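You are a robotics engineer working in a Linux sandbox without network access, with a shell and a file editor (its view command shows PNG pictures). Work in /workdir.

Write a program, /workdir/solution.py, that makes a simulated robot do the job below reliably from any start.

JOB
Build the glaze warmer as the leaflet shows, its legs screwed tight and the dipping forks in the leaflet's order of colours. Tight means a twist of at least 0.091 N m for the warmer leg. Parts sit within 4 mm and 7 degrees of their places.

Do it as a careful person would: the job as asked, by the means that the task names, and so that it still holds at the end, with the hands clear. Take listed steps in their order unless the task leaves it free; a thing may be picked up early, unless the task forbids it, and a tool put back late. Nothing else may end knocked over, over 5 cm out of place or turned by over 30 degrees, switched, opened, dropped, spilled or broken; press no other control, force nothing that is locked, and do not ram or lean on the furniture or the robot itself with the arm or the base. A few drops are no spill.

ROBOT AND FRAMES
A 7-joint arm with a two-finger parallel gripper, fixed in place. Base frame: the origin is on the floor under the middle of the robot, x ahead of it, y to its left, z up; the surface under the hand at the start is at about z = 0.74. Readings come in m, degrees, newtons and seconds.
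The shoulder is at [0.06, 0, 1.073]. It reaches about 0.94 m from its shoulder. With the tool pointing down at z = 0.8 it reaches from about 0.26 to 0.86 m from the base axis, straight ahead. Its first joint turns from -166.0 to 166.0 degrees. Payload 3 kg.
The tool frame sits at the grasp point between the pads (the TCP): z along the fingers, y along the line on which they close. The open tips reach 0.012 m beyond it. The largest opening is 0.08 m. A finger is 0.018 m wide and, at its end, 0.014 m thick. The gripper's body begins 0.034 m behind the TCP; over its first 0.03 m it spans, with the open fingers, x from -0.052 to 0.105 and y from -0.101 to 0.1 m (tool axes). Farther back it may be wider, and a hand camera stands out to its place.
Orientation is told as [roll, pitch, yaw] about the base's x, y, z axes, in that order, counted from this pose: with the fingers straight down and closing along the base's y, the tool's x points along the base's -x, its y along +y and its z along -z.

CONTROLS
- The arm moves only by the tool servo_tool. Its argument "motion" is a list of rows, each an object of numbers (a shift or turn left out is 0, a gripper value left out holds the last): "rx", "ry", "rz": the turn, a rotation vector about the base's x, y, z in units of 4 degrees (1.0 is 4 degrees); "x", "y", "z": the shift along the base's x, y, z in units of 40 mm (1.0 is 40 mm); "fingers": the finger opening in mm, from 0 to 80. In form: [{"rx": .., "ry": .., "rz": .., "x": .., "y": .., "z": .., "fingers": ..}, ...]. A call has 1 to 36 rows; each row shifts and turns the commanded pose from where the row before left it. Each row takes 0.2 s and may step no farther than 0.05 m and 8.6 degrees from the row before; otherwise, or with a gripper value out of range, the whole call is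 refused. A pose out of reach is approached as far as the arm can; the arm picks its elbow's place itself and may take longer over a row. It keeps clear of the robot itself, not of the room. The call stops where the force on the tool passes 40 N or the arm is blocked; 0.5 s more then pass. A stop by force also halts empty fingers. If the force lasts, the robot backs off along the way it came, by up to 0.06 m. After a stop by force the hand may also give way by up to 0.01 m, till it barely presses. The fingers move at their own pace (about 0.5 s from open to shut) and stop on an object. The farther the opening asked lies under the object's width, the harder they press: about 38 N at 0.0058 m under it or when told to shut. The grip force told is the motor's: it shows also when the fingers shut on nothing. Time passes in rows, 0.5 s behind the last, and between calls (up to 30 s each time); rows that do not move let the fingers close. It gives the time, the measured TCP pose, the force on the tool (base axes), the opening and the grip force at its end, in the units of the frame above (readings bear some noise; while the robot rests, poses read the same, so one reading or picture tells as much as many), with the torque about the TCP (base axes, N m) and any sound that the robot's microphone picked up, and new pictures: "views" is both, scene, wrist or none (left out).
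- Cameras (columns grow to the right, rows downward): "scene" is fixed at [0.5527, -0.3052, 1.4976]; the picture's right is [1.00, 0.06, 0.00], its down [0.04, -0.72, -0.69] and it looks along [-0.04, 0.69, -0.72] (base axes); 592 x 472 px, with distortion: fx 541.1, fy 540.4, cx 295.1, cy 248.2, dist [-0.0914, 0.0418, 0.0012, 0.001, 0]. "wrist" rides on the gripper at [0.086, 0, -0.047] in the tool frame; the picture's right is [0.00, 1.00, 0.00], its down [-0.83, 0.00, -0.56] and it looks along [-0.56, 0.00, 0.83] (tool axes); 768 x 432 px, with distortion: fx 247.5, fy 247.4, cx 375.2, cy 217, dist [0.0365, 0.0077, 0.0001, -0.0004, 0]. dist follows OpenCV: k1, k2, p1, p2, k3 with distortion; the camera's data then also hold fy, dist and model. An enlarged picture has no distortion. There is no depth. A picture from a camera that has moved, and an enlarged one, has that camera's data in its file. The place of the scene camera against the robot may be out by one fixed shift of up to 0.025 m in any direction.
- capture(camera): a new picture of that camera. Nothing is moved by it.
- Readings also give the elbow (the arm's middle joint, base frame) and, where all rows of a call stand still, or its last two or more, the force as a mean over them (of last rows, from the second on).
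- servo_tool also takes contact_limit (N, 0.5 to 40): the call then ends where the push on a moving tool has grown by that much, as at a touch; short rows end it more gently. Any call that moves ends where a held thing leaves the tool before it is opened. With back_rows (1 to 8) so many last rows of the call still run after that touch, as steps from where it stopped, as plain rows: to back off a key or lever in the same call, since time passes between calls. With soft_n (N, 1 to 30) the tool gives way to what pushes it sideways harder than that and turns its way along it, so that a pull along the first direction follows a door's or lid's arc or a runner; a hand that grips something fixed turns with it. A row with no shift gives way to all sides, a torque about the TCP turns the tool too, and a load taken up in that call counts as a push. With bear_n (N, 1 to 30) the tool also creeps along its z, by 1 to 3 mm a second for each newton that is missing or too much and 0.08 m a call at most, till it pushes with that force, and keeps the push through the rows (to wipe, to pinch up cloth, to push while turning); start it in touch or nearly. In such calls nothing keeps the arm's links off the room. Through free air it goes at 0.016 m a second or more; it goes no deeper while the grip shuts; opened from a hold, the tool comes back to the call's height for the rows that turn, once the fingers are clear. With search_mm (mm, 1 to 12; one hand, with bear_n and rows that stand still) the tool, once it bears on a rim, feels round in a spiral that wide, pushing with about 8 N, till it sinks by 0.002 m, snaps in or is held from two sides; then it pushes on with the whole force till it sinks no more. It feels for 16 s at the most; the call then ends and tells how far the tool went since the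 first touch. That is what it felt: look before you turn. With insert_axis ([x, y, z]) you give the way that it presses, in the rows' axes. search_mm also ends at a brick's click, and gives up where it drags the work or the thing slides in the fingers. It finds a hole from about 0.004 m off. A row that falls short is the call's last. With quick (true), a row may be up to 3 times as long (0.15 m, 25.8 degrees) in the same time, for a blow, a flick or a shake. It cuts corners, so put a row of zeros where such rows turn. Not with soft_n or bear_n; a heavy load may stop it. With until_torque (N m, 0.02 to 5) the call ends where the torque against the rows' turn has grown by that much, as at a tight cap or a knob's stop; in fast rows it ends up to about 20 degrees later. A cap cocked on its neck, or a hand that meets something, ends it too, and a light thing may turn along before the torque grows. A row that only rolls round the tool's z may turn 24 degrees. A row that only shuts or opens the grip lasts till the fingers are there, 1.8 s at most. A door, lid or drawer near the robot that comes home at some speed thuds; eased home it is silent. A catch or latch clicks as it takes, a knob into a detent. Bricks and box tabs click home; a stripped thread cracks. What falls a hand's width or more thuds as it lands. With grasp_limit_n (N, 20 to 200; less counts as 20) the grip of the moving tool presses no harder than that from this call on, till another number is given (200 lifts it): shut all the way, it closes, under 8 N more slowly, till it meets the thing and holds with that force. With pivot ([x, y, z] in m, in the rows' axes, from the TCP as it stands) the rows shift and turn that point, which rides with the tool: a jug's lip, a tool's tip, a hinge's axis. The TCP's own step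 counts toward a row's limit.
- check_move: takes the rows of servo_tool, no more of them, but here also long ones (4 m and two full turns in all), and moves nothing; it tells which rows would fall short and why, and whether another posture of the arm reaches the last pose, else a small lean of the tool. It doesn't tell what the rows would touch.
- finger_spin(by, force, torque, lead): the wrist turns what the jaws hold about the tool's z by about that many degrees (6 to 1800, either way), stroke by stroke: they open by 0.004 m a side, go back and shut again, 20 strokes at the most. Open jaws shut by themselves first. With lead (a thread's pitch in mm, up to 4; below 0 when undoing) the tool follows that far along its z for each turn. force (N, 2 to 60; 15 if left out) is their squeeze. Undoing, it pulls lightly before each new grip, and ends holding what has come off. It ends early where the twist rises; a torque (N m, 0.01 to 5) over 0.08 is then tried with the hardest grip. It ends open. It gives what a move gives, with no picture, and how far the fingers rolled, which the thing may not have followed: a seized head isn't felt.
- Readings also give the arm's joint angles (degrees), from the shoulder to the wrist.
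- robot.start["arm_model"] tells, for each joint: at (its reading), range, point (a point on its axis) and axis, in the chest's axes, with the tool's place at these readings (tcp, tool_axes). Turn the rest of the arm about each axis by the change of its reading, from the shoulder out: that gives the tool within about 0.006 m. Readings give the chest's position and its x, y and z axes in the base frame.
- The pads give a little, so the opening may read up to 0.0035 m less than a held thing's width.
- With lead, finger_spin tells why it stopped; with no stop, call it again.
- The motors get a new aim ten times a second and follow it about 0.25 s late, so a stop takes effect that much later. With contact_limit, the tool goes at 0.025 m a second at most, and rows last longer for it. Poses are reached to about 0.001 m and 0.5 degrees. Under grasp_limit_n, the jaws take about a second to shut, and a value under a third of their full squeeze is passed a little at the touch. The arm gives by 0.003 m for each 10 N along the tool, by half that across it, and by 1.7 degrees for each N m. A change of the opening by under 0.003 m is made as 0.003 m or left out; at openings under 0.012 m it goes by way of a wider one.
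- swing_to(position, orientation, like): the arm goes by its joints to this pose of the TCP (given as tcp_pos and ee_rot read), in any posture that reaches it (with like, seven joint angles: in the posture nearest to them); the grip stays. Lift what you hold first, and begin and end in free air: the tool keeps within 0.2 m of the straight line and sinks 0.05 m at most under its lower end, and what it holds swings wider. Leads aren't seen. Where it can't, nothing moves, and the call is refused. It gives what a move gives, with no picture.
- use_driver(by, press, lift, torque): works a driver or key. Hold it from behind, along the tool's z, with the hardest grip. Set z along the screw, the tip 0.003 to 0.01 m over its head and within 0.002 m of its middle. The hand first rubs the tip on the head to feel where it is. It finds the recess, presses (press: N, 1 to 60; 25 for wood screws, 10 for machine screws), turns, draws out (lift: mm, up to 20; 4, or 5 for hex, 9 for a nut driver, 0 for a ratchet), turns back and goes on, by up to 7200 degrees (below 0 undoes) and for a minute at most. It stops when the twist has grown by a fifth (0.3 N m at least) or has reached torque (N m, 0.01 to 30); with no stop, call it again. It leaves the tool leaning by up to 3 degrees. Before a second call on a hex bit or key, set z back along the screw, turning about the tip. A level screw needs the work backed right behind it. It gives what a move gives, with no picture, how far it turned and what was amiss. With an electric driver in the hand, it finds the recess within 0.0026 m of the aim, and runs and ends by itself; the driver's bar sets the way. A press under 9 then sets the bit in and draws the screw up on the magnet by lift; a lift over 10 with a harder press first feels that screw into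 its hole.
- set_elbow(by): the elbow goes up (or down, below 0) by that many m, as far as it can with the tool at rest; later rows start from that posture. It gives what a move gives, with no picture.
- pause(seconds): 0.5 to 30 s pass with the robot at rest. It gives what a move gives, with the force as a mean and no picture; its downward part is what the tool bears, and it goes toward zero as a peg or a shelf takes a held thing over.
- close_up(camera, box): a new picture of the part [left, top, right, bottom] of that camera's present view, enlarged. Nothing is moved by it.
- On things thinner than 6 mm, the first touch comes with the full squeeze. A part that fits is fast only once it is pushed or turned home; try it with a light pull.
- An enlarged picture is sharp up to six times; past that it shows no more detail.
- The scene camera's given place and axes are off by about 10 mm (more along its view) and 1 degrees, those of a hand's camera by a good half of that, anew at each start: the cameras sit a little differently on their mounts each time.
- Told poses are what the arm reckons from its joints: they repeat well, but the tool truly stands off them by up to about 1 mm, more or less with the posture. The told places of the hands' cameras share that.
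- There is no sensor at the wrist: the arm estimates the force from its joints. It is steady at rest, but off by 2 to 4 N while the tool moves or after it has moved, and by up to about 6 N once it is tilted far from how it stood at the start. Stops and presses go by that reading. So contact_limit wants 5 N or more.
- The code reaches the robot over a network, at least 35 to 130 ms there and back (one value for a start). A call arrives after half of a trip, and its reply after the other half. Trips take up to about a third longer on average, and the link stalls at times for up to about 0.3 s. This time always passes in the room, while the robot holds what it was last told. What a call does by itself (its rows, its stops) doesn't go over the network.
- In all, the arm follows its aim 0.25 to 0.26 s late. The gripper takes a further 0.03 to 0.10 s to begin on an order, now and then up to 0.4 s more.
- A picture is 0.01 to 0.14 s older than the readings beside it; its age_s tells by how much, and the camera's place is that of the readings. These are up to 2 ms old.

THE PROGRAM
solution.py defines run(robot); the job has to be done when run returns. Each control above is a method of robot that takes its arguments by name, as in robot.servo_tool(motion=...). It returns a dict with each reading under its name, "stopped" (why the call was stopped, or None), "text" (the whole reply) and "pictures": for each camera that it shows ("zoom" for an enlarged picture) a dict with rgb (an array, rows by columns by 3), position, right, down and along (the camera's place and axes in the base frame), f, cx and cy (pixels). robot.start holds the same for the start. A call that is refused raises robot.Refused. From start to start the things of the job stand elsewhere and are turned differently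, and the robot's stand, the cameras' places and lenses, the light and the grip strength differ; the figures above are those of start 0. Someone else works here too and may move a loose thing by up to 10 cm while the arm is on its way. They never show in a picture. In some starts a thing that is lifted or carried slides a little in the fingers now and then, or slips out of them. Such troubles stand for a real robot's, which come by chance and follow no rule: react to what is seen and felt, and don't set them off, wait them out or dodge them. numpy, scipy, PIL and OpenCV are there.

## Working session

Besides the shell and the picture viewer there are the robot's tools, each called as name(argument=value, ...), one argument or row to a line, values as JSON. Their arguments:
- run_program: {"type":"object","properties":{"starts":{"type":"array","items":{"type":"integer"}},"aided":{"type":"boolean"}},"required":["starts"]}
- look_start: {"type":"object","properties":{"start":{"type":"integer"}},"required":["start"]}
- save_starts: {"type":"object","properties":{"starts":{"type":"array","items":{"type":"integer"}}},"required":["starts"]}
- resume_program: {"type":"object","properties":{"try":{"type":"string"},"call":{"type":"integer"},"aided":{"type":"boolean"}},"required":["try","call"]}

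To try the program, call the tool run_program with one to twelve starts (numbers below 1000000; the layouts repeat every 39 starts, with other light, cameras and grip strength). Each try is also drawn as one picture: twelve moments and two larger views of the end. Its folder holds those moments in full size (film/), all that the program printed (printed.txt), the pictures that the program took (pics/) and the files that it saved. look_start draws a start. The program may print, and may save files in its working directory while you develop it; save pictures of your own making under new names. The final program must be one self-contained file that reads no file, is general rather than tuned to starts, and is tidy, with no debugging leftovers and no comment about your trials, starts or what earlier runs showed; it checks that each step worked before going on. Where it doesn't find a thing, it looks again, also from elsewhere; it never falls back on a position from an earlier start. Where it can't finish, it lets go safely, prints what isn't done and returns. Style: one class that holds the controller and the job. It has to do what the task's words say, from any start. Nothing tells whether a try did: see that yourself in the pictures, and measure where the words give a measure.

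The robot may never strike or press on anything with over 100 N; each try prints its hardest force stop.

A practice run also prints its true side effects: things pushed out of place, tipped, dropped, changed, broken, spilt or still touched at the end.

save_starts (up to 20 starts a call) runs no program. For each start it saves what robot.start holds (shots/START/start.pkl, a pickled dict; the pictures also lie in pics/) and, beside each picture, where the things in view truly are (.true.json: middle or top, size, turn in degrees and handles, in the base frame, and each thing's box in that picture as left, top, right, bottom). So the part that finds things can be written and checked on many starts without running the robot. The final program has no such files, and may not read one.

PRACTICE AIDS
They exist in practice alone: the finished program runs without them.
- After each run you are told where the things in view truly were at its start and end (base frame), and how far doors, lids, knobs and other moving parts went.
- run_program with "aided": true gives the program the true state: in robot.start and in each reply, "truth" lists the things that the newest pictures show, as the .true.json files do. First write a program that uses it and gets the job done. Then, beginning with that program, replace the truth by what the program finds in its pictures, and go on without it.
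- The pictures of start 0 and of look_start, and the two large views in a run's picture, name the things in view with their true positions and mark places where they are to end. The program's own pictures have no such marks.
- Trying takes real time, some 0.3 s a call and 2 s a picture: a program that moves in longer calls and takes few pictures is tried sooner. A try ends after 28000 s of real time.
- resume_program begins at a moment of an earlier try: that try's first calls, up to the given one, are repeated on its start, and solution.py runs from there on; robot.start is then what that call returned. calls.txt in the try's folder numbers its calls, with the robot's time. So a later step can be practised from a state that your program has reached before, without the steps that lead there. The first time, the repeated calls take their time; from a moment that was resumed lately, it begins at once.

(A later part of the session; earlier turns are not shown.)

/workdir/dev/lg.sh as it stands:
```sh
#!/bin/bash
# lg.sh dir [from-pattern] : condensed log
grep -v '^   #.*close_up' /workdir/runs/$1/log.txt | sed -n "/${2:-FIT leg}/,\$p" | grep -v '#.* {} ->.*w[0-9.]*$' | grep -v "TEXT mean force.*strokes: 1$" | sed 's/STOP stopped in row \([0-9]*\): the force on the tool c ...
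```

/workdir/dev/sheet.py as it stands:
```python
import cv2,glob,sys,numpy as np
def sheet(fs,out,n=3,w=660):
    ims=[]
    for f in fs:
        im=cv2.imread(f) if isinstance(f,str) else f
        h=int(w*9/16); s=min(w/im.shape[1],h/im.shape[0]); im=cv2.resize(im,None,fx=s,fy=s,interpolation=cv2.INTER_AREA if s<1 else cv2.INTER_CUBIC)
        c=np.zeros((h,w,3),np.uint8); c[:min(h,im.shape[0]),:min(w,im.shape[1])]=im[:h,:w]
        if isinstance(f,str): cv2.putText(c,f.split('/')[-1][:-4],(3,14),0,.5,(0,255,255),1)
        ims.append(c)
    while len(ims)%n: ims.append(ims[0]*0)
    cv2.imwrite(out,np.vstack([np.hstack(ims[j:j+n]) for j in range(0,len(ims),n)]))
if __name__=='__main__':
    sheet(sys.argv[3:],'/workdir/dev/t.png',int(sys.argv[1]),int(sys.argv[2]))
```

run_program(
  starts=[60,61,62,63,64,65,66,67,68,69,70,71],
)

```text
start 60: the program ran to its end; ended at 995 s after 376 calls; force stops 0; side effects: none; picture: runs/026_start60/film.png
truly, at the start (base frame, m): warmer base middle [0.569, 0.315, 0.758], turned -45.0 degrees; candle holder middle [0.453, 0.467, 0.759], turned -45.0 degrees; tealight middle [0.245, 0.55, 0.758], turned -132.0 degrees; wind screen middle [0.339, 0.58, 0.766], turned -45.0 degrees; top plate middle [0.489, 0.593, 0.766], turned -45.0 degrees; glaze pot middle [0.898, 0.158, 0.775], turned -40.0 degrees; glaze pot lid middle [0.689, 0.372, 0.765], turned 44.0 degrees; dip cup middle [0.77, 0.207, 0.767], turned 131.0 degrees; dip cup middle [0.795, 0.101, 0.767], turned 42.0 degrees; blue dipping fork middle [0.737, 0.069, 0.811], turned -45.0 degrees; green dipping fork middle [0.674, 0.133, 0.811], turned -45.0 degrees; yellow dipping fork middle [0.769, 0.037, 0.811], turned -45.0 degrees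; pink dipping fork middle [0.705, 0.101, 0.811], turned -45.0 degrees; warmer leg middle [0.292, 0.514, 0.798], turned -45.0 degrees; warmer leg middle [0.324, 0.483, 0.798], turned -45.0 degrees; warmer leg middle [0.355, 0.451, 0.798], turned -45.0 degrees
truly, at the end (base frame, m): warmer base middle [0.566, 0.312, 0.758], turned -44.0 degrees; top plate middle [0.54, 0.336, 0.829], turned -44.0 degrees; glaze pot middle [0.509, 0.366, 0.842], turned -43.0 degrees; glaze pot lid middle [0.527, 0.35, 0.877], turned -90.0 degrees; dip cup middle [0.607, 0.225, 0.776], turned 46.0 degrees; dip cup middle [0.655, 0.273, 0.776], turned 28.0 degrees; blue dipping fork middle [0.553, 0.264, 0.83], turned 11.0 degrees; green dipping fork middle [0.572, 0.285, 0.83], turned -19.0 degrees; yellow dipping fork middle [0.591, 0.305, 0.83], turned -19.0 degrees; pink dipping fork middle [0.611, 0.325, 0.83], turned -7.0 degrees; warmer leg middle [0.466, 0.349, 0.799], turned 13.0 degrees; warmer leg middle [0.525, 0.411, 0.799], turned -20.0 degrees; warmer leg middle [0.528, 0.289, 0.799], turned -25.0 degrees; warmer leg middle [0.587, 0.351, 0.799], turned -23.0 degrees; beech work board middle [0.608, 0.353, 0.745], turned -45.0 degrees; fork block middle [0.721, 0.085, 0.781], turned -45.0 degrees
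#288 lid slid [ 0. -1. -0.] [-0. -3. -0.] sh0.80 lift 134 way 1

start 61: the program ran to its end; ended at 980 s after 356 calls; force stops 0; side effects: none; picture: runs/026_start61/film.png
truly, at the start (base frame, m): warmer base middle [0.499, 0.456, 0.758], turned -45.0 degrees; candle holder middle [0.382, 0.608, 0.759], turned -45.0 degrees; tealight middle [0.332, 0.648, 0.758], turned 43.0 degrees; wind screen middle [0.242, 0.758, 0.766], turned -22.0 degrees; top plate middle [0.419, 0.734, 0.766], turned -45.0 degrees; glaze pot middle [0.764, 0.399, 0.775], turned -9.0 degrees; glaze pot lid middle [0.658, 0.502, 0.765], turned -45.0 degrees; dip cup middle [0.675, 0.336, 0.767], turned -45.0 degrees; dip cup middle [0.735, 0.245, 0.767], turned -78.0 degrees; blue dipping fork middle [0.666, 0.21, 0.811], turned -45.0 degrees; green dipping fork middle [0.603, 0.274, 0.811], turned -45.0 degrees; yellow dipping fork middle [0.698, 0.179, 0.811], turned -45.0 degrees; pink dipping fork middle [0.635, 0.242, 0.811], turned -45.0 degrees; warmer leg middle [0.221, 0.656, 0.798], turned -45.0 degrees; warmer leg middle [0.253, 0.624, 0.798], turned -45.0 degrees; warmer leg middle [0.285, 0.592, 0.798], turned -45.0 degrees
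truly, at the end (base frame, m): warmer base middle [0.497, 0.455, 0.758], turned -45.0 degrees; top plate middle [0.472, 0.48, 0.829], turned -45.0 degrees; glaze pot middle [0.442, 0.511, 0.842], turned -45.0 degrees; glaze pot lid middle [0.459, 0.494, 0.877], turned -30.0 degrees; dip cup middle [0.537, 0.368, 0.776], turned 170.0 degrees; dip cup middle [0.585, 0.416, 0.776], turned -102.0 degrees; blue dipping fork middle [0.484, 0.409, 0.83], turned 0.0 degrees; green dipping fork middle [0.504, 0.429, 0.83], turned 0.0 degrees; yellow dipping fork middle [0.524, 0.448, 0.83], turned -20.0 degrees; pink dipping fork middle [0.543, 0.469, 0.83], turned -21.0 degrees; warmer leg middle [0.397, 0.493, 0.799], turned 13.0 degrees; warmer leg middle [0.458, 0.433, 0.799], turned -13.0 degrees; warmer leg middle [0.519, 0.494, 0.799], turned -11.0 degrees; beech work board middle [0.538, 0.495, 0.745], turned -45.0 degrees; fork block middle [0.651, 0.226, 0.781], turned -45.0 degrees; leg block middle [0.269, 0.608, 0.758], turned -45.0 degrees
#235 cup slid [-1.  1. -1.] [-0. -0. -0.] sh0.64 lift 63 way 2

start 62: the program ran to its end; ended at 1038 s after 397 calls; force stops 0; side effects: none; picture: runs/026_start62/film.png
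truly, at the start (base frame, m): warmer base middle [0.569, 0.315, 0.758], turned -45.0 degrees; candle holder middle [0.453, 0.467, 0.759], turned -45.0 degrees; tealight middle [0.397, 0.522, 0.758], turned -45.0 degrees; wind screen middle [0.301, 0.601, 0.766], turned 57.0 degrees; top plate middle [0.489, 0.593, 0.766], turned -45.0 degrees; glaze pot middle [0.873, 0.216, 0.775], turned -45.0 degrees; glaze pot lid middle [0.681, 0.398, 0.765], turned 153.0 degrees; dip cup middle [0.766, 0.214, 0.767], turned -134.0 degrees; dip cup middle [0.804, 0.103, 0.767], turned 20.0 degrees; blue dipping fork middle [0.737, 0.069, 0.811], turned -45.0 degrees; green dipping fork middle [0.674, 0.133, 0.811], turned -45.0 degrees; yellow dipping fork middle [0.769, 0.037, 0.811], turned -45.0 degrees; pink dipping fork middle [0.705, 0.101, 0.811], turned -45.0 degrees; warmer leg middle [0.292, 0.514, 0.798], turned -45.0 degrees; warmer leg middle [0.324, 0.483, 0.798], turned -45.0 degrees; warmer leg middle [0.355, 0.451, 0.798], turned -45.0 degrees
truly, at the end (base frame, m): warmer base middle [0.568, 0.313, 0.758], turned -44.0 degrees; top plate middle [0.542, 0.337, 0.829], turned -44.0 degrees; glaze pot middle [0.511, 0.369, 0.842], turned -44.0 degrees; glaze pot lid middle [0.529, 0.351, 0.877], turned 9.0 degrees; dip cup middle [0.608, 0.226, 0.776], turned 141.0 degrees; dip cup middle [0.656, 0.274, 0.776], turned 6.0 degrees; blue dipping fork middle [0.556, 0.265, 0.83], turned 0.0 degrees; green dipping fork middle [0.575, 0.287, 0.83], turned -19.0 degrees; yellow dipping fork middle [0.594, 0.306, 0.83], turned -19.0 degrees; pink dipping fork middle [0.614, 0.326, 0.83], turned -5.0 degrees; warmer leg middle [0.467, 0.35, 0.799], turned 13.0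 degrees; warmer leg middle [0.527, 0.412, 0.799], turned -19.0 degrees; warmer leg middle [0.529, 0.29, 0.799], turned -28.0 degrees; warmer leg middle [0.589, 0.352, 0.799], turned -23.0 degrees; beech work board middle [0.608, 0.353, 0.745], turned -45.0 degrees; fork block middle [0.721, 0.086, 0.781], turned -45.0 degrees
> arm was stopped: stopped in row 2: the held thing left the tool; the commanded pose is now the measured one. | #214 search plate | #278 pot slipped out of the fingers (lift 109 way 1)

start 63: the program ran to its end; ended at 943 s after 361 calls; force stops 0; side effects: none; picture: runs/026_start63/film.png
truly, at the start (base frame, m): warmer base middle [0.392, 0.421, 0.758], turned -45.0 degrees; candle holder middle [0.276, 0.573, 0.759], turned -45.0 degrees; tealight middle [0.219, 0.608, 0.758], turned -9.0 degrees; wind screen middle [0.146, 0.732, 0.766], turned 173.0 degrees; top plate middle [0.313, 0.699, 0.766], turned -45.0 degrees; glaze pot middle [0.696, 0.322, 0.775], turned -45.0 degrees; glaze pot lid middle [0.508, 0.501, 0.765], turned 41.0 degrees; dip cup middle [0.552, 0.307, 0.767], turned 179.0 degrees; dip cup middle [0.675, 0.218, 0.767], turned -158.0 degrees; blue dipping fork middle [0.56, 0.175, 0.811], turned -45.0 degrees; green dipping fork middle [0.497, 0.239, 0.811], turned -45.0 degrees; yellow dipping fork middle [0.592, 0.143, 0.811], turned -45.0 degrees; pink dipping fork middle [0.529, 0.207, 0.811], turned -45.0 degrees; warmer leg middle [0.115, 0.62, 0.798], turned -45.0 degrees; warmer leg middle [0.147, 0.589, 0.798], turned -45.0 degrees; warmer leg middle [0.179, 0.557, 0.798], turned -45.0 degrees
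truly, at the end (base frame, m): warmer base middle [0.391, 0.418, 0.758], turned -45.0 degrees; wind screen middle [0.351, 0.457, 0.782], turned 139.0 degrees; top plate middle [0.365, 0.443, 0.829], turned -46.0 degrees; glaze pot middle [0.334, 0.475, 0.842], turned -45.0 degrees; glaze pot lid middle [0.351, 0.457, 0.877], turned -86.0 degrees; dip cup middle [0.431, 0.332, 0.776], turned 124.0 degrees; dip cup middle [0.479, 0.38, 0.776], turned 177.0 degrees; blue dipping fork middle [0.375, 0.372, 0.83], turned 9.0 degrees; green dipping fork middle [0.396, 0.391, 0.83], turned 0.0 degrees; yellow dipping fork middle [0.415, 0.411, 0.83], turned -21.0 degrees; pink dipping fork middle [0.436, 0.43, 0.83], turned -21.0 degrees; warmer leg middle [0.291, 0.457, 0.799], turned 16.0 degrees; warmer leg middle [0.351, 0.518, 0.799], turned 5.0 degrees; warmer leg middle [0.352, 0.396, 0.799], turned -3.0 degrees; warmer leg middle [0.412, 0.458, 0.799], turned -4.0 degrees; beech work board middle [0.431, 0.46, 0.745], turned -45.0 degrees

start 64: the program ran to its end; ended at 967 s after 356 calls; force stops 0; side effects: none; picture: runs/026_start64/film.png
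truly, at the start (base frame, m): warmer base middle [0.418, 0.38, 0.758], turned -45.0 degrees; candle holder middle [0.303, 0.544, 0.759], turned -7.0 degrees; tealight middle [0.248, 0.588, 0.758], turned -45.0 degrees; wind screen middle [0.202, 0.711, 0.766], turned 48.0 degrees; top plate middle [0.34, 0.658, 0.766], turned -45.0 degrees; glaze pot middle [0.744, 0.291, 0.775], turned -47.0 degrees; glaze pot lid middle [0.474, 0.561, 0.765], turned 130.0 degrees; dip cup middle [0.594, 0.258, 0.767], turned -45.0 degrees; dip cup middle [0.677, 0.18, 0.767], turned -131.0 degrees; blue dipping fork middle [0.584, 0.133, 0.811], turned -45.0 degrees; green dipping fork middle [0.521, 0.197, 0.811], turned -45.0 degrees; yellow dipping fork middle [0.616, 0.101, 0.811], turned -45.0 degrees; pink dipping fork middle [0.553, 0.165, 0.811], turned -45.0 degrees; warmer leg middle [0.142, 0.581, 0.798], turned -45.0 degrees; warmer leg middle [0.174, 0.549, 0.798], turned -45.0 degrees; warmer leg middle [0.205, 0.517, 0.798], turned -45.0 degrees
truly, at the end (base frame, m): warmer base middle [0.417, 0.378, 0.758], turned -45.0 degrees; top plate middle [0.391, 0.403, 0.829], turned -46.0 degrees; glaze pot middle [0.361, 0.434, 0.842], turned -45.0 degrees; glaze pot lid middle [0.378, 0.416, 0.877], turned 104.0 degrees; dip cup middle [0.457, 0.29, 0.776], turned 169.0 degrees; dip cup middle [0.505, 0.338, 0.776], turned -136.0 degrees; blue dipping fork middle [0.402, 0.331, 0.83], turned 9.0 degrees; green dipping fork middle [0.422, 0.351, 0.83], turned 0.0 degrees; yellow dipping fork middle [0.442, 0.37, 0.83], turned -10.0 degrees; pink dipping fork middle [0.463, 0.389, 0.83], turned -21.0 degrees; warmer leg middle [0.317, 0.416, 0.799], turned 15.0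 degrees; warmer leg middle [0.378, 0.477, 0.799], turned -18.0 degrees; warmer leg middle [0.378, 0.355, 0.799], turned -14.0 degrees; warmer leg middle [0.439, 0.416, 0.799], turned -15.0 degrees; beech work board middle [0.457, 0.418, 0.745], turned -45.0 degrees; fork block middle [0.569, 0.149, 0.781], turned -45.0 degrees

start 65: the program ran to its end; ended at 1173 s after 444 calls; force stops 1, the hardest at 40 N; side effects: none; picture: runs/026_start65/film.png
truly, at the start (base frame, m): warmer base middle [0.467, 0.347, 0.758], turned -46.0 degrees; candle holder middle [0.352, 0.501, 0.759], turned -46.0 degrees; tealight middle [0.298, 0.556, 0.758], turned -46.0 degrees; wind screen middle [0.218, 0.654, 0.766], turned 19.0 degrees; top plate middle [0.391, 0.626, 0.766], turned -46.0 degrees; glaze pot middle [0.77, 0.271, 0.775], turned 158.0 degrees; glaze pot lid middle [0.551, 0.472, 0.765], turned -121.0 degrees; dip cup middle [0.643, 0.225, 0.767], turned -46.0 degrees; dip cup middle [0.738, 0.115, 0.767], turned 20.0 degrees; blue dipping fork middle [0.632, 0.1, 0.811], turned -46.0 degrees; green dipping fork middle [0.569, 0.164, 0.811], turned -46.0 degrees; yellow dipping fork middle [0.664, 0.067, 0.811], turned -46.0 degrees; pink dipping fork middle [0.601, 0.132, 0.811], turned -46.0 degrees; warmer leg middle [0.192, 0.55, 0.798], turned -46.0 degrees; warmer leg middle [0.224, 0.518, 0.798], turned -46.0 degrees; warmer leg middle [0.255, 0.486, 0.798], turned -46.0 degrees
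truly, at the end (base frame, m): warmer base middle [0.467, 0.347, 0.758], turned -45.0 degrees; top plate middle [0.442, 0.373, 0.829], turned -45.0 degrees; glaze pot middle [0.411, 0.404, 0.842], turned -46.0 degrees; glaze pot lid middle [0.428, 0.386, 0.877], turned 82.0 degrees; dip cup middle [0.505, 0.259, 0.776], turned 159.0 degrees; dip cup middle [0.554, 0.306, 0.776], turned -45.0 degrees; blue dipping fork middle [0.453, 0.301, 0.83], turned -9.0 degrees; green dipping fork middle [0.473, 0.321, 0.83], turned -2.0 degrees; yellow dipping fork middle [0.493, 0.34, 0.83], turned -11.0 degrees; pink dipping fork middle [0.513, 0.36, 0.83], turned 1.0 degrees; warmer leg middle [0.368, 0.386, 0.799], turned 7.0 degrees; warmer leg middle [0.428, 0.325, 0.799], turned -22.0 degrees; warmer leg middle [0.489, 0.385, 0.799], turned -19.0 degrees; beech work board middle [0.507, 0.386, 0.745], turned -46.0 degrees; fork block middle [0.617, 0.116, 0.781], turned -46.0 degrees; warmer leaflet middle [0.652, 0.627, 0.873], turned -46.0 degrees
#147 holder is not where it was (lift 0 way 0) | #210 plate slid [ 4. -1.  3.] [-2. -3.  0.] sh0.82 lift 96 way 5 | #290 blue fork slipped out of the fingers (lift 88 way 1) | > plate is not where it was. | #379 pink fork slipped out of the fingers (lift 90 way 1) | > plate is not where it was.

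start 66: the program ran to its end; ended at 996 s after 390 calls; force stops 0; side effects: none; picture: runs/026_start66/film.png
truly, at the start (base frame, m): warmer base middle [0.534, 0.421, 0.758], turned -45.0 degrees; candle holder middle [0.375, 0.621, 0.759], turned -8.0 degrees; tealight middle [0.365, 0.775, 0.758], turned -14.0 degrees; wind screen middle [0.278, 0.713, 0.766], turned 45.0 degrees; top plate middle [0.454, 0.699, 0.766], turned -45.0 degrees; glaze pot middle [0.878, 0.342, 0.775], turned 150.0 degrees; glaze pot lid middle [0.656, 0.508, 0.765], turned 36.0 degrees; dip cup middle [0.755, 0.313, 0.767], turned 73.0 degrees; dip cup middle [0.817, 0.17, 0.767], turned -149.0 degrees; blue dipping fork middle [0.702, 0.175, 0.811], turned -45.0 degrees; green dipping fork middle [0.638, 0.239, 0.811], turned -45.0 degrees; yellow dipping fork middle [0.734, 0.143, 0.811], turned -45.0 degrees; pink dipping fork middle [0.67, 0.207, 0.811], turned -45.0 degrees; warmer leg middle [0.256, 0.62, 0.798], turned -45.0 degrees; warmer leg middle [0.288, 0.589, 0.798], turned -45.0 degrees; warmer leg middle [0.32, 0.557, 0.798], turned -45.0 degrees
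truly, at the end (base frame, m): warmer base middle [0.534, 0.421, 0.758], turned -45.0 degrees; wind screen middle [0.496, 0.458, 0.782], turned 20.0 degrees; top plate middle [0.51, 0.446, 0.829], turned -45.0 degrees; glaze pot middle [0.479, 0.478, 0.842], turned -45.0 degrees; glaze pot lid middle [0.496, 0.46, 0.877], turned -99.0 degrees; dip cup middle [0.573, 0.333, 0.776], turned -62.0 degrees; dip cup middle [0.622, 0.381, 0.776], turned -23.0 degrees; blue dipping fork middle [0.522, 0.374, 0.83], turned 0.0 degrees; green dipping fork middle [0.541, 0.394, 0.83], turned -9.0 degrees; yellow dipping fork middle [0.561, 0.414, 0.83], turned -19.0 degrees; pink dipping fork middle [0.581, 0.433, 0.83], turned -20.0 degrees; warmer leg middle [0.434, 0.46, 0.799], turned 23.0 degrees; warmer leg middle [0.495, 0.52, 0.799], turned -26.0 degrees; warmer leg middle [0.495, 0.399, 0.799], turned -32.0 degrees; warmer leg middle [0.556, 0.459, 0.799], turned -32.0 degrees; beech work board middle [0.573, 0.46, 0.745], turned -45.0 degrees
#195 doubt tealight 0.25 3 | #195 doubt tealight 0.46 14

start 67: the program ran to its end; ended at 937 s after 352 calls; force stops 0; side effects: none; picture: runs/026_start67/film.png
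truly, at the start (base frame, m): warmer base middle [0.458, 0.428, 0.758], turned -44.0 degrees; candle holder middle [0.34, 0.578, 0.759], turned -44.0 degrees; tealight middle [0.284, 0.633, 0.758], turned -44.0 degrees; wind screen middle [0.225, 0.69, 0.766], turned -44.0 degrees; top plate middle [0.375, 0.705, 0.766], turned -44.0 degrees; glaze pot middle [0.819, 0.302, 0.775], turned -51.0 degrees; glaze pot lid middle [0.515, 0.607, 0.765], turned 0.0 degrees; dip cup middle [0.686, 0.269, 0.767], turned 95.0 degrees; dip cup middle [0.748, 0.181, 0.767], turned 145.0 degrees; blue dipping fork middle [0.628, 0.184, 0.811], turned -44.0 degrees; green dipping fork middle [0.564, 0.247, 0.811], turned -44.0 degrees; yellow dipping fork middle [0.66, 0.152, 0.811], turned -44.0 degrees; pink dipping fork middle [0.596, 0.215, 0.811], turned -44.0 degrees; warmer leg middle [0.178, 0.625, 0.798], turned -44.0 degrees; warmer leg middle [0.21, 0.593, 0.798], turned -44.0 degrees; warmer leg middle [0.243, 0.562, 0.798], turned -44.0 degrees
truly, at the end (base frame, m): warmer base middle [0.457, 0.427, 0.758], turned -44.0 degrees; top plate middle [0.431, 0.452, 0.829], turned -44.0 degrees; glaze pot middle [0.401, 0.483, 0.842], turned -45.0 degrees; glaze pot lid middle [0.419, 0.465, 0.877], turned -25.0 degrees; dip cup middle [0.498, 0.34, 0.776], turned 46.0 degrees; dip cup middle [0.546, 0.389, 0.776], turned 151.0 degrees; blue dipping fork middle [0.444, 0.38, 0.83], turned 1.0 degrees; green dipping fork middle [0.465, 0.4, 0.83], turned 2.0 degrees; yellow dipping fork middle [0.484, 0.421, 0.83], turned -7.0 degrees; pink dipping fork middle [0.503, 0.441, 0.83], turned -19.0 degrees; warmer leg middle [0.357, 0.464, 0.799], turned 13.0 degrees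; warmer leg middle [0.419, 0.404, 0.799], turned -26.0 degrees; warmer leg middle [0.479, 0.466, 0.799], turned -25.0 degrees; beech work board middle [0.496, 0.467, 0.745], turned -44.0 degrees; fork block middle [0.612, 0.199, 0.781], turned -44.0 degrees; leg block middle [0.227, 0.577, 0.758], turned -44.0 degrees

start 68: the program ran to its end; ended at 1105 s after 402 calls; force stops 0; side effects: none; picture: runs/026_start68/film.png
truly, at the start (base frame, m): warmer base middle [0.535, 0.259, 0.758], turned 136.0 degrees; candle holder middle [0.383, 0.43, 0.759], turned 138.0 degrees; tealight middle [0.355, 0.482, 0.758], turned -44.0 degrees; wind screen middle [0.313, 0.605, 0.766], turned -165.0 degrees; top plate middle [0.446, 0.554, 0.766], turned -44.0 degrees; glaze pot middle [0.914, 0.162, 0.775], turned -62.0 degrees; glaze pot lid middle [0.582, 0.415, 0.765], turned -151.0 degrees; dip cup middle [0.805, 0.063, 0.767], turned -7.0 degrees; dip cup middle [0.771, 0.231, 0.767], turned 122.0 degrees; blue dipping fork middle [0.701, 0.033, 0.811], turned -44.0 degrees; green dipping fork middle [0.637, 0.096, 0.811], turned -44.0 degrees; yellow dipping fork middle [0.733, 0.002, 0.811], turned -44.0 degrees; pink dipping fork middle [0.669, 0.065, 0.811], turned -44.0 degrees; warmer leg middle [0.25, 0.473, 0.798], turned -44.0 degrees; warmer leg middle [0.282, 0.441, 0.798], turned -44.0 degrees; warmer leg middle [0.314, 0.41, 0.798], turned -44.0 degrees
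truly, at the end (base frame, m): warmer base middle [0.534, 0.258, 0.758], turned 135.0 degrees; top plate middle [0.56, 0.233, 0.829], turned 135.0 degrees; glaze pot middle [0.593, 0.202, 0.842], turned 136.0 degrees; glaze pot lid middle [0.574, 0.219, 0.877], turned -166.0 degrees; dip cup middle [0.447, 0.299, 0.776], turned 98.0 degrees; dip cup middle [0.496, 0.346, 0.776], turned -143.0 degrees; blue dipping fork middle [0.548, 0.304, 0.83], turned 1.0 degrees; green dipping fork middle [0.528, 0.284, 0.83], turned -10.0 degrees; yellow dipping fork middle [0.509, 0.264, 0.83], turned -21.0 degrees; pink dipping fork middle [0.488, 0.245, 0.83], turned -9.0 degrees; warmer leg middle [0.512, 0.219, 0.799], turned -2.0 degrees; warmer leg middle [0.573, 0.28, 0.799], turned -44.0 degrees; warmer leg middle [0.573, 0.158, 0.799], turned -144.0 degrees; warmer leg middle [0.634, 0.219, 0.799], turned -54.0 degrees; beech work board middle [0.568, 0.316, 0.745], turned -44.0 degrees; fork block middle [0.685, 0.049, 0.781], turned -44.0 degrees
#68 search leg | #280 pot slid [-1.  1.  1.] [-3. -1. -2.] sh0.89 lift 30 way 119 | #391 doubt pot 0.50 3 | #391 doubt pot 0.96 5

start 69: the program ran to its end; ended at 1032 s after 393 calls; force stops 0; side effects: none; picture: runs/026_start69/film.png
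truly, at the start (base frame, m): warmer base middle [0.533, 0.272, 0.758], turned -45.0 degrees; candle holder middle [0.431, 0.414, 0.759], turned -73.0 degrees; tealight middle [0.363, 0.481, 0.758], turned -45.0 degrees; wind screen middle [0.305, 0.596, 0.766], turned 11.0 degrees; top plate middle [0.456, 0.551, 0.766], turned -45.0 degrees; glaze pot middle [0.801, 0.214, 0.775], turned 143.0 degrees; glaze pot lid middle [0.657, 0.397, 0.765], turned -19.0 degrees; dip cup middle [0.913, 0.152, 0.767], turned -129.0 degrees; dip cup middle [0.743, 0.108, 0.767], turned -76.0 degrees; blue dipping fork middle [0.699, 0.025, 0.811], turned -45.0 degrees; green dipping fork middle [0.636, 0.089, 0.811], turned -45.0 degrees; yellow dipping fork middle [0.731, -0.007, 0.811], turned -45.0 degrees; pink dipping fork middle [0.668, 0.057, 0.811], turned -45.0 degrees; warmer leg middle [0.258, 0.474, 0.798], turned -45.0 degrees; warmer leg middle [0.289, 0.442, 0.798], turned -45.0 degrees; warmer leg middle [0.321, 0.41, 0.798], turned -45.0 degrees
truly, at the end (base frame, m): warmer base middle [0.532, 0.271, 0.758], turned -45.0 degrees; wind screen middle [0.492, 0.309, 0.782], turned -14.0 degrees; top plate middle [0.506, 0.296, 0.829], turned -46.0 degrees; glaze pot middle [0.475, 0.328, 0.842], turned -46.0 degrees; glaze pot lid middle [0.492, 0.31, 0.877], turned -14.0 degrees; dip cup middle [0.619, 0.23, 0.776], turned -143.0 degrees; dip cup middle [0.572, 0.184, 0.776], turned -120.0 degrees; blue dipping fork middle [0.517, 0.223, 0.83], turned 0.0 degrees; green dipping fork middle [0.537, 0.243, 0.83], turned -20.0 degrees; yellow dipping fork middle [0.557, 0.263, 0.83], turned -20.0 degrees; pink dipping fork middle [0.578, 0.282, 0.83],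 turned -11.0 degrees; warmer leg middle [0.432, 0.309, 0.799], turned 11.0 degrees; warmer leg middle [0.493, 0.37, 0.799], turned -22.0 degrees; warmer leg middle [0.493, 0.249, 0.799], turned -32.0 degrees; warmer leg middle [0.554, 0.31, 0.799], turned -26.0 degrees; beech work board middle [0.573, 0.311, 0.745], turned -45.0 degrees
#154 holder slipped out of the fingers (lift 102 way 1) | #179 tealight is not where it was (lift 0 way 0) | #354 yellow fork slid [-0.  0.  8.] [ 0.  0. -0.] sh0.98 lift 82 way 1

start 70: the program ran to its end; ended at 1037 s after 392 calls; force stops 0; side effects: none; picture: runs/026_start70/film.png
truly, at the start (base frame, m): warmer base middle [0.499, 0.456, 0.758], turned -45.0 degrees; candle holder middle [0.377, 0.598, 0.759], turned 38.0 degrees; tealight middle [0.343, 0.685, 0.758], turned 136.0 degrees; wind screen middle [0.25, 0.759, 0.766], turned 159.0 degrees; top plate middle [0.419, 0.734, 0.766], turned -45.0 degrees; glaze pot middle [0.775, 0.383, 0.775], turned 106.0 degrees; glaze pot lid middle [0.659, 0.52, 0.765], turned 161.0 degrees; dip cup middle [0.675, 0.336, 0.767], turned -45.0 degrees; dip cup middle [0.709, 0.263, 0.767], turned -38.0 degrees; blue dipping fork middle [0.666, 0.21, 0.811], turned -45.0 degrees; green dipping fork middle [0.603, 0.274, 0.811], turned -45.0 degrees; yellow dipping fork middle [0.698, 0.179, 0.811], turned -45.0 degrees; pink dipping fork middle [0.635, 0.242, 0.811], turned -45.0 degrees; warmer leg middle [0.221, 0.656, 0.798], turned -45.0 degrees; warmer leg middle [0.253, 0.624, 0.798], turned -45.0 degrees; warmer leg middle [0.285, 0.592, 0.798], turned -45.0 degrees
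truly, at the end (base frame, m): warmer base middle [0.498, 0.455, 0.758], turned -45.0 degrees; top plate middle [0.472, 0.48, 0.829], turned -45.0 degrees; glaze pot middle [0.441, 0.511, 0.842], turned -45.0 degrees; glaze pot lid middle [0.458, 0.493, 0.877], turned 166.0 degrees; dip cup middle [0.538, 0.368, 0.776], turned 170.0 degrees; dip cup middle [0.586, 0.415, 0.776], turned -60.0 degrees; blue dipping fork middle [0.484, 0.408, 0.83], turned -1.0 degrees; green dipping fork middle [0.504, 0.428, 0.83], turned 0.0 degrees; yellow dipping fork middle [0.523, 0.448, 0.83], turned -20.0 degrees; pink dipping fork middle [0.544, 0.468, 0.83], turned -33.0 degrees; warmer leg middle [0.398, 0.493, 0.799], turned 10.0 degrees; warmer leg middle [0.459, 0.554, 0.799], turned -7.0 degrees; warmer leg middle [0.459, 0.433, 0.799], turned -10.0 degrees; warmer leg middle [0.52, 0.494, 0.799], turned -26.0 degrees; beech work board middle [0.538, 0.495, 0.745], turned -45.0 degrees; fork block middle [0.651, 0.226, 0.781], turned -45.0 degrees
> arm was stopped: stopped in row 3: the held thing left the tool; the commanded pose is now the measured one. | #236 cup slipped out of the fingers (lift 24 way 1) | #349 pink fork slipped out of the fingers (lift 90 way 1)

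start 71: the program ran to its end; ended at 747 s after 219 calls; force stops 0; side effects: none; picture: runs/026_start71/film.png
truly, at the start (base frame, m): warmer base middle [0.552, 0.375, 0.758], turned -46.0 degrees; candle holder middle [0.438, 0.529, 0.759], turned -46.0 degrees; tealight middle [0.376, 0.564, 0.758], turned 13.0 degrees; wind screen middle [0.322, 0.699, 0.766], turned 49.0 degrees; top plate middle [0.477, 0.654, 0.766], turned -46.0 degrees; glaze pot middle [0.854, 0.285, 0.775], turned 105.0 degrees; glaze pot lid middle [0.674, 0.452, 0.765], turned 116.0 degrees; dip cup middle [0.743, 0.22, 0.767], turned -25.0 degrees; dip cup middle [0.836, 0.123, 0.767], turned -137.0 degrees; blue dipping fork middle [0.716, 0.126, 0.811], turned -46.0 degrees; green dipping fork middle [0.653, 0.191, 0.811], turned -46.0 degrees; yellow dipping fork middle [0.747, 0.094, 0.811], turned -46.0 degrees; pink dipping fork middle [0.684, 0.159, 0.811], turned -46.0 degrees; warmer leg middle [0.278, 0.579, 0.798], turned -46.0 degrees; warmer leg middle [0.309, 0.547, 0.798], turned -46.0 degrees; warmer leg middle [0.34, 0.515, 0.798], turned -46.0 degrees
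truly, at the end (base frame, m): warmer base middle [0.552, 0.374, 0.758], turned -46.0 degrees; candle holder middle [0.514, 0.413, 0.768], turned 28.0 degrees; tealight middle [0.532, 0.377, 0.779], turned 35.0 degrees; wind screen middle [0.322, 0.699, 0.766], turned 49.0 degrees; top plate middle [0.477, 0.654, 0.766], turned -46.0 degrees; glaze pot middle [0.854, 0.285, 0.775], turned 105.0 degrees; glaze pot lid middle [0.674, 0.452, 0.765], turned 116.0 degrees; dip cup middle [0.743, 0.22, 0.767], turned -25.0 degrees; dip cup middle [0.836, 0.122, 0.767], turned -137.0 degrees; blue dipping fork middle [0.716, 0.126, 0.811], turned -46.0 degrees; green dipping fork middle [0.653, 0.191, 0.811], turned -46.0 degrees; yellow dipping fork middle [0.747, 0.094, 0.811], turned -46.0 degrees; pink dipping fork middle [0.685, 0.159, 0.811], turned -46.0 degrees; warmer leg middle [0.453, 0.414, 0.799], turned 18.0 degrees; warmer leg middle [0.514, 0.474, 0.799], turned -13.0 degrees; warmer leg middle [0.513, 0.352, 0.799], turned -20.0 degrees
#177 doubt tealight 0.45 4 | #177 doubt tealight 0.62 16 | #180 doubt tealight 0.65 3 | #180 doubt tealight 0.73 11 | #182 doubt tealight 0.61 6 | #182 doubt tealight 0.56 6 | #184 doubt tealight 0.59 1 | #184 doubt tealight 0.64 11 | > tealight sits askew. | #191 tealight is not where it was (lift 22 way 203) | > tealight can't be reached.
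```

```bash
cd /workdir; dev/lg.sh 026_start71 "FIT tealight" 220 | head -70; sed -n '/FIT tealight/,/#178/p' runs/026_start71/log.txt | grep "#" | cut -c1-150; ls runs/026_start71/o1[6-9]*
```

```text
FIT tealight real 579s
 plan tealight pick [60. 0. 0.] put [44.19 0. 0. ] at z 19
 take tealight at [375.3 563.1 750.4] yaw 0.0 lean 0.0
 settle tealight share 1.00 shift [ 0.36 1.1 -1.36]
 #166 t638 sv 5 {'cl': 8} -> [375.9 563.5 768.2] [-0.1, 0.0, 59.7] F[-0.2, 1.0, 0.2] w47.7
 grip share 1.00 [-1.23 0.56 19.68] axis [-0.58 -0.21]
 took True
 grip share 1.00 [-1.15 0.66 19.83] axis [ 0.15 -0.22]
 support holder n 69 share 0.96 shift [-0.57 0.34 0.16] dyaw -0.00; held-seat [ 1.07 0.14 21.16] lean 0.55
 goal [511.73 411.76 790.14]
 #173 t648 sv 4 {'cl': 7} -> [511.3 411.5 799.2] [-0.1, -0.3, 44.3] F[0.7, 0.4, 0.8] w36.3
 #174 t650 sv 8 {'cl': 7} -> [512. 412.2 789.4] [-0.1, -0.4, 44.4] F[0.7, 1.5, 2.7] w36.3
 CONFIRM tealight share 0.45 off [ 0.11 -1.78 -1.67] lean 5.9 dyaw 0.1 misfit 4.0
 settle tealight share 0.56 shift [-11.78 -10.39 1.69]
 CONFIRM tealight share 0.62 off [-10.46 -9.3 2.56] lean 5.0 dyaw -0.0 misfit 16.0
 CONFIRM tealight share 0.65 off [-1.13 -1.17 1.57] lean 2.4 dyaw 0.0 misfit 2.9
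 settle tealight share 0.63 shift [-7.65 -6.55 2.66]
 CONFIRM tealight share 0.73 off [-6.93 -5.53 3.03] lean 3.5 dyaw 0.0 misfit 10.7
 CONFIRM tealight share 0.61 off [ 0.62 -1.49 1.92] lean 7.8 dyaw 0.2 misfit 5.9
 settle tealight share 0.71 shift [ 3.78 -3.98 0.49]
 CONFIRM tealight share 0.56 off [ 1. -4.57 1.08] lean 4.0 dyaw -0.1 misfit 5.7
 CONFIRM tealight share 0.59 off [-0.24 0.01 0.5 ] lean 2.0 dyaw 0.0 misfit 1.4
 settle tealight share 0.62 shift [-8.96 4.95 3.08]
 CONFIRM tealight share 0.64 off [-7.9 4.5 3.38] lean 2.9 dyaw 0.0 misfit 10.8
Trying again, as the tealight sits askew.
!!track_base from [512.8 412.7 765.2] yaw -45.8 lean 0.0
!!base [512.9 412.5 765.2] yaw -45.7 lean 0.0
 plan tealight pick [134.2 -0.14 -3.48] put [44.31 0. 0. ] at z 19
 take tealight at [505.3 407.6 771.2] yaw -45.8 lean 3.5
 settle tealight share 0.27 shift [ 7.61 3.4 -2.9 ]
!!tealight is not where it was (lift 22 way 203)
Trying again, as the tealight is not where it was.
!!track_base from [512.9 412.5 765.2] yaw -45.7 lean 0.0
!!base [512.8 412.8 765.2] yaw -45.7 lean 0.0
 detect tealight ['[544.3 380.6 748. ] yaw 0.0 lean 0.0']
 plan tealight None
!!bring_near tealight from [544.3 380.6 748. ] yaw 0.0 lean 0.0
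 spot [594.1 529.8 749.2] yaw 0.0 lean 0.0
 plan tealight None
 plan tealight None
Trying again, as the tealight can't be reached.
!!track_base from [512.8 412.8 765.2] yaw -45.7 lean 0.0
!!base [513.1 412.6 765.2] yaw -45.7 lean 0.0
 plan tealight None
!!bring_near tealight from [544.3 380.6 748. ] yaw 0.0 lean 0.0
 spot [594.1 529.8 749.2] yaw 0.0 lean 0.0
 plan tealight None
 plan tealight None
Trying again, as the tealight can't be reached.
!!track_base from [513.1 412.6 765.2] yaw -45.7 lean 0.0
!!base [512.9 412.5 765.2] yaw -45.7 lean 0.0
 plan tealight None
!!bring_near tealight from [544.3 380.6 748. ] yaw 0.0 lean 0.0
 spot [594.1 529.8 749.2] yaw 0.0 lean 0.0
 plan tealight None
 plan tealight None
Trying again, as the tealight can't be reached.
!!track_base from [512.9 412.5 765.2] yaw -45.7 lean 0.0
!!base [512.9 412.4 765.2] yaw -45.7 lean 0.0
 plan tealight None
!!bring_near tealight from [544.3 380.6 748. ] yaw 0.0 lean 0.0
 spot [594.1 529.8 749.2] yaw 0.0 lean 0.0
 plan tealight None
 plan tealight None
Trying again, as the tealight can't be reached.
!!track_base from [512.9 412.4 765.2] yaw -45.7 lean 0.0
!!base [513. 412.8 765.2] yaw -45.7 lean 0.0
 plan tealight None
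!!bring_near tealight from [544.3 380.6 748. ] yaw 0.0 lean 0.0
 spot [594.1 529.8 749.2] yaw 0.0 lean 0.0
   #162 t633 servo_tool 1 {} -> [513.  412.7 821. ] [0.1, 0.5, 43.8] F[0.2, 0.5, -1.4] T[-0.06, 0.03, -0.14] w50.6
   #163 t635 servo_tool 8 {} -> [375.8 563.2 806.6] [0.1, 0.1, 59.9] F[0.9, 1.0, 0.3] T[-0.09, 0.07, -0.01] w47.7
   #164 close_up {'camera': 'wrist', 'box': [264, 184, 468, 299]}
   #165 t636 servo_tool 1 {} -> [374.9 564.6 786.7] [-0.2, -0.2, 60.4] F[-0.1, 0.4, -0.7] T[0.06, 0.05, 0.0] w47.7
   #166 t638 servo_tool 5 {'contact_limit': 8} -> [375.9 563.5 768.2] [-0.1, 0.0, 59.7] F[-0.2, 1.0, 0.2] T[-0.04, -0.05, 0.07] w47.7
   #167 t639 servo_tool 1 {} -> [375.9 563.5 768.2] [-0.1, 0.0, 59.7] F[-0.2, 0.9, 0.1] T[-0.03, -0.05, 0.07] w36.3
   #168 t641 servo_tool 4 {} -> [375.6 563.8 780.5] [-0.1, 0.0, 59.7] F[-0.7, 1.3, -0.3] T[-0.09, -0.04, -0.04] w36.3
   #169 t643 servo_tool 3 {} -> [375.8 563.2 866.6] [-0.1, 0.0, 59.7] F[0.4, 1.7, -1.1] T[-0.11, 0.05, -0.09] w36.3
   #170 close_up {'camera': 'wrist', 'box': [229, 218, 495, 368]}
   #171 t646 servo_tool 9 {} -> [512.8 411.9 811.3] [-0.2, -0.4, 44.4] F[-0.4, -1.1, -0.9] T[0.12, -0.06, 0.0] w36.3
   #172 close_up {'camera': 'wrist', 'box': [204, 184, 529, 367]}
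   #173 t648 servo_tool 4 {'contact_limit': 7} -> [511.3 411.5 799.2] [-0.1, -0.3, 44.3] F[0.7, 0.4, 0.8] T[0.03, 0.07, -0.13] w36.3
   #174 t650 servo_tool 8 {'contact_limit': 7} -> [512.  412.2 789.4] [-0.1, -0.4, 44.4] F[0.7, 1.5, 2.7] T[-0.18, 0.21, -0.08] w36.3
   #175 t651 servo_tool 1 {} -> [511.8 411.8 787.5] [-0.3, -0.7, 44.4] F[1.3, -0.5, 0.0] T[0.05, 0.21, 0.05] w43.5
   #176 t652 servo_tool 2 {} -> [512.  411.6 823.9] [-0.2, -0.6, 44.3] F[0.0, 0.1, -1.3] T[0.02, 0.11, 0.01] w43.5
   #177 close_up {'camera': 'wrist', 'box': [265, 186, 469, 300]}
   #178 t654 servo_tool 2 {} -> [511.3 411.8 868.3] [0.0, -0.6, 44.4] F[-0.4, 0.3, -0.9] T[0.05, -0.01, 0.07] w43.9
runs/026_start71/o172_tealight.jpg
runs/026_start71/o177_doubt.jpg
runs/026_start71/o180_doubt.jpg
runs/026_start71/o182_doubt.jpg
runs/026_start71/o184_doubt.jpg
```

```bash
cd /workdir; sed -n '/FIT blue fork/,/#310/p' runs/026_start65/log.txt | grep -v close_up | cut -c1-230; grep -n "40 N\|passe" runs/026_start65/log.txt | cut -c1-300
```

```text
FIT blue fork real 884s
  plan blue fork pick [-10.   0.   0.] put [44.64  0.    0.  ] at z 92
  take blue fork at [633.6  99.8 756.5] yaw 0.0 lean 0.0
   #284 t865 servo_tool 13 {} -> [633.6  99.4 903.6] [0.0, 0.5, -9.8] F[3.5, 0.3, -2.1] T[-0.18, 0.69, 0.09] w23.9
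  settle blue fork share 1.00 shift [ 1.36 -0.61 -0.07]
   #286 t866 servo_tool 1 {} -> [635.4 100.  886.5] [0.2, -0.1, -9.7] F[2.2, 0.7, -2.1] T[-0.11, 0.24, -0.11] w23.9
   #287 t869 servo_tool 10 {'contact_limit': 8} -> [635.1  98.9 848.4] [-0.3, -0.2, -10.2] F[0.8, 0.2, -0.5] T[-0.2, 0.25, -0.18] w23.9
   #288 t870 servo_tool 1 {} -> [635.   98.9 848.4] [-0.3, -0.2, -10.2] F[1.0, 0.1, -0.6] T[-0.22, 0.28, -0.17] w12.6
   #289 t872 servo_tool 4 {} -> [635.3  98.8 860.2] [-0.3, -0.2, -10.3] F[0.6, 0.4, -2.7] T[-0.06, 0.22, -0.11] w12.6
   #290 t873 servo_tool 3 {} -> [635.2  98.9 936.1] [-0.3, -0.4, -10.2] F[1.4, -0.3, -1.6] T[-0.21, 0.29, -0.36] w0.0 STOP stopped in row 3: the held thing left the tool; the commanded pose is now the measured one
!!blue fork slipped out of the fingers (lift 88 way 1)
Trying again, as the blue fork slipped out of the fingers.
   #291 t874 servo_tool 1 {} -> [635.2  98.9 936. ] [-0.3, -0.2, -10.2] F[1.1, 0.2, -2.0] T[-0.13, 0.35, -0.19] w8.0
   #292 t875 servo_tool 1 {} -> [635.2  98.5 948.6] [-0.3, -0.3, -10.2] F[2.8, 1.5, -3.0] T[-0.06, 0.41, -0.23] w8.0
!!track_base from [430.3 386.6 765.3] yaw -45.9 lean 0.0
   #293 t876 servo_tool 4 {} -> [ 635.5   98.7 1051.5] [-0.3, -0.3, -10.2] F[2.4, -0.2, -2.8] T[-0.24, 0.3, -0.18] w8.0
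   #294 t880 servo_tool 13 {} -> [ 412.2  292.8 1051.3] [-0.1, 9.8, 43.9] F[1.2, 1.9, -2.6] T[-0.01, 0.31, 0.05] w79.6
!!base [439.6 394.8 765.3] yaw -45.6 lean 0.0
   #296 t884 servo_tool 12 {} -> [578.8  88.1 989.8] [0.2, 9.9, 10.1] F[0.5, 1.2, 0.3] T[-0.26, 0.3, 0.07] w79.6
  detect_rod blue fork []
   #298 t885 servo_tool 1 {} -> [ 578.4   88.1 1006.9] [0.2, 9.9, 10.1] F[3.2, -0.2, -2.2] T[-0.22, 0.35, -0.11] w79.6
   #299 t888 servo_tool 15 {} -> [ 623.4   33.7 1008.3] [0.2, 10.3, 79.6] F[1.0, 0.9, -1.8] T[-0.42, 0.43, -0.26] w79.6
  settle_rod 2 share 0.96 misfit 14.8 [635.   99.5 757. ] yaw 7.6 lean 0.6
  settle_rod 2 share 0.69 misfit 15.2 [633.7  99.  913.5] yaw 29.1 lean 179.4
  detect_rod blue fork ['[635.   99.5 757. ] yaw 0.0 lean 0.0']
  plan blue fork pick [-10.   0.   0.] put [44.89  0.    0.  ] at z 92
  take blue fork at [635.   99.5 757. ] yaw 0.0 lean 0.0
   #301 t895 servo_tool 23 {} -> [635.7  99.7 905.2] [-0.1, 0.1, -9.9] F[0.8, 0.2, -2.5] T[-0.12, 0.16, -0.17] w24.4
  settle blue fork share 1.00 shift [-0.6  -0.36 -0.49]
   #303 t896 servo_tool 1 {} -> [634.3  99.  885.6] [-0.1, 0.0, -10.5] F[1.4, 1.7, -1.3] T[-0.2, 0.43, 0.05] w24.4
   #304 t899 servo_tool 10 {'contact_limit': 8} -> [633.9  99.  848. ] [-0.2, 0.0, -9.9] F[1.3, 0.4, -1.1] T[-0.15, 0.41, 0.14] w24.4
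   #305 t900 servo_tool 1 {} -> [633.8  99.  847.8] [-0.2, 0.1, -9.9] F[1.1, 0.3, -1.4] T[-0.15, 0.38, 0.11] w12.6
   #306 t901 servo_tool 4 {} -> [634.   98.9 859.7] [-0.2, 0.0, -9.9] F[0.9, 0.9, -1.9] T[-0.33, 0.31, -0.33] w12.6
   #307 t903 servo_tool 3 {} -> [634.3  98.9 938.7] [-0.2, 0.1, -9.9] F[1.0, -1.5, -1.6] T[-0.02, 0.43, -0.29] w12.6
  grip share 1.00 [-0.76  0.13 91.  ] axis [-0.05 -0.18]
  took True
   #309 t907 servo_tool 13 {} -> [463.2 308.9 937.4] [0.1, -0.1, 44.9] F[1.4, -1.4, -2.0] T[-0.07, 0.35, -0.15] w12.6
FIT blue fork real 1128s
  CONFIRM blue fork share 0.98 off [-1.13 -0.4  -0.17] lean 0.1 dyaw -0.0 misfit 1.4
FIT green fork real 1129s
  CONFIRM green fork share 1.00 off [-1.15  0.75 -0.3 ] lean 0.1 dyaw -0.0 misfit 1.5
FIT yellow fork real 1130s
  CONFIRM yellow fork share 0.98 off [-1.16 -0.13 -0.25] lean 0.1 dyaw -0.0 misfit 1.3
FIT pink fork real 1130s
  CONFIRM pink fork share 0.98 off [-0.77  0.25 -0.18] lean 0.1 dyaw -0.0 misfit 0.9
The glaze warmer is built.
   #441 t1172 servo_tool 1 {} -> [ 484.2  331.7 1003.2] [0.1, 10.1, 134.2] F[1.0, 0.4, -1.2] T[-0.2, 0.31, -0.2] w80.0
   #442 t1173 servo_tool 1 {} -> [ 484.2  331.7 1003.2] [0.1, 10.1, 134.2] F[1.1, 0.4, -1.2] T[-0.2, 0.33, -0.19] w80.0
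END real 1132s
EVENTS #147 holder is not where it was (lift 0 way 0) | #210 plate slid [ 4. -1.  3.] [-2. -3.  0.] sh0.82 lift 96 way 5 | #290 blue fork slipped out of the fingers (lift 88 way 1) | > plate is not where it was. | #379 pink fork s
350:   #215 t736 servo_tool 1 {} -> [394.1 357.1 831.2] [-2.3, 3.4, 134.7] F[2.1, 0.3, -1.7] T[-0.16, 0.35, -0.09] w29.4 STOP stopped in row 1: the force on the tool passed its limit at 40 N (the readings are from after the stop); the commanded pose is now the measured one
```

```bash
cd /workdir; sed -n '/FIT plate/,/FIT cup/p' runs/026_start65/log.txt | head -50 | grep -v close_up | cut -c1-210;  python3 dev/sheet.py 2 760 runs/026_start71/o172_tealight.jpg runs/026_start71/o177_doubt.jpg runs/026_start71/o180_doubt.jpg runs/026_start71/o184_doubt.jpg
```

```text
FIT plate real 653s
  plan plate pick [133.99   0.     0.  ] put [134.29   0.     0.  ] at z 0
  take plate at [379.4 639.7 768.3] yaw -46.0 lean 0.0
   #202 t714 servo_tool 2 {} -> [428.6 385.3 867.4] [-0.1, -0.2, 44.3] F[1.5, -1.8, -2.3] T[0.04, 0.28, -0.08] w60.1
   #203 t719 servo_tool 20 {} -> [347.9 610.3 808.3] [0.1, -0.1, 134.0] F[0.7, -0.2, -2.6] T[-0.07, 0.46, -0.11] w36.1
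  settle plate share 0.99 shift [-0.97  0.27  0.13]
   #205 t720 servo_tool 1 {} -> [348.5 609.8 790.8] [0.1, -0.1, 134.0] F[2.0, -0.8, -1.1] T[-0.02, 0.51, 0.01] w36.1
   #206 t722 servo_tool 6 {'contact_limit': 8} -> [347.9 610.5 769. ] [-0.3, 0.2, 134.0] F[1.8, -1.2, -1.7] T[0.06, 0.33, 0.01] w36.1
   #207 t723 servo_tool 1 {} -> [347.9 610.4 769.1] [-0.4, 0.2, 134.0] F[2.4, -1.2, -1.6] T[0.02, 0.39, -0.08] w24.4
   #208 t724 servo_tool 4 {} -> [347.9 609.6 781.5] [-0.1, 0.2, 134.0] F[1.5, 1.4, -4.4] T[-0.13, 0.37, -0.24] w24.4
   #209 t726 servo_tool 3 {} -> [348.3 610.4 867.8] [-0.1, 0.1, 134.0] F[1.5, -1.3, -4.8] T[-0.05, 0.64, -0.12] w24.4
!!plate slid [ 4. -1.  3.] [-2. -3.  0.] sh0.82 lift 96 way 5
  grip share 0.82 [  4.15 -43.82   3.51] axis [ 3.28 -2.08]
  took True
   #211 t730 servo_tool 10 {} -> [394.6 357.4 858.8] [-2.1, 3.4, 134.7] F[1.8, 1.1, -2.8] T[-0.44, 0.4, 0.14] w24.4
  grip share 0.99 [  4.15 -43.78   3.24] axis [ 3.46 -2.21]
  support base n 2 share 0.00 shift [0. 0. 0.] dyaw 0.00; held-seat [-0.51 -0.46 27.11] lean 0.13
  goal [395.11 357.86 831.69]
   #213 t732 servo_tool 4 {'contact_limit': 7} -> [395.  358.  845.5] [-2.2, 3.4, 134.7] F[3.4, 1.1, -3.3] T[-0.08, 0.8, -0.13] w24.4
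   #214 t735 servo_tool 11 {'contact_limit': 7} -> [395.5 358.2 831.7] [-2.2, 3.4, 134.6] F[2.3, 0.5, -1.9] T[-0.06, 0.34, 0.09] w24.4 STOP stopped in row 11: the force on the tool changed by as much as was ask
   #215 t736 servo_tool 1 {} -> [394.1 357.1 831.2] [-2.3, 3.4, 134.7] F[2.1, 0.3, -1.7] T[-0.16, 0.35, -0.09] w29.4 STOP stopped in row 1: the force on the tool passed its limit at 40 N (the readings are from 
   #216 t737 servo_tool 2 {} -> [394.  357.  870.8] [-2.3, 3.3, 134.7] F[1.5, 0.5, -1.1] T[-0.06, 0.45, -0.36] w29.4
  CONFIRM plate share 1.00 off [0.55 0.75 0.01] lean 0.1 dyaw 0.2 misfit 1.3
FIT cup real 682s
FIT plate real 1125s
  CONFIRM plate share 1.00 off [-0.29 -0.15 -0.37] lean 0.1 dyaw -0.0 misfit 0.7
FIT cup real 1126s
```

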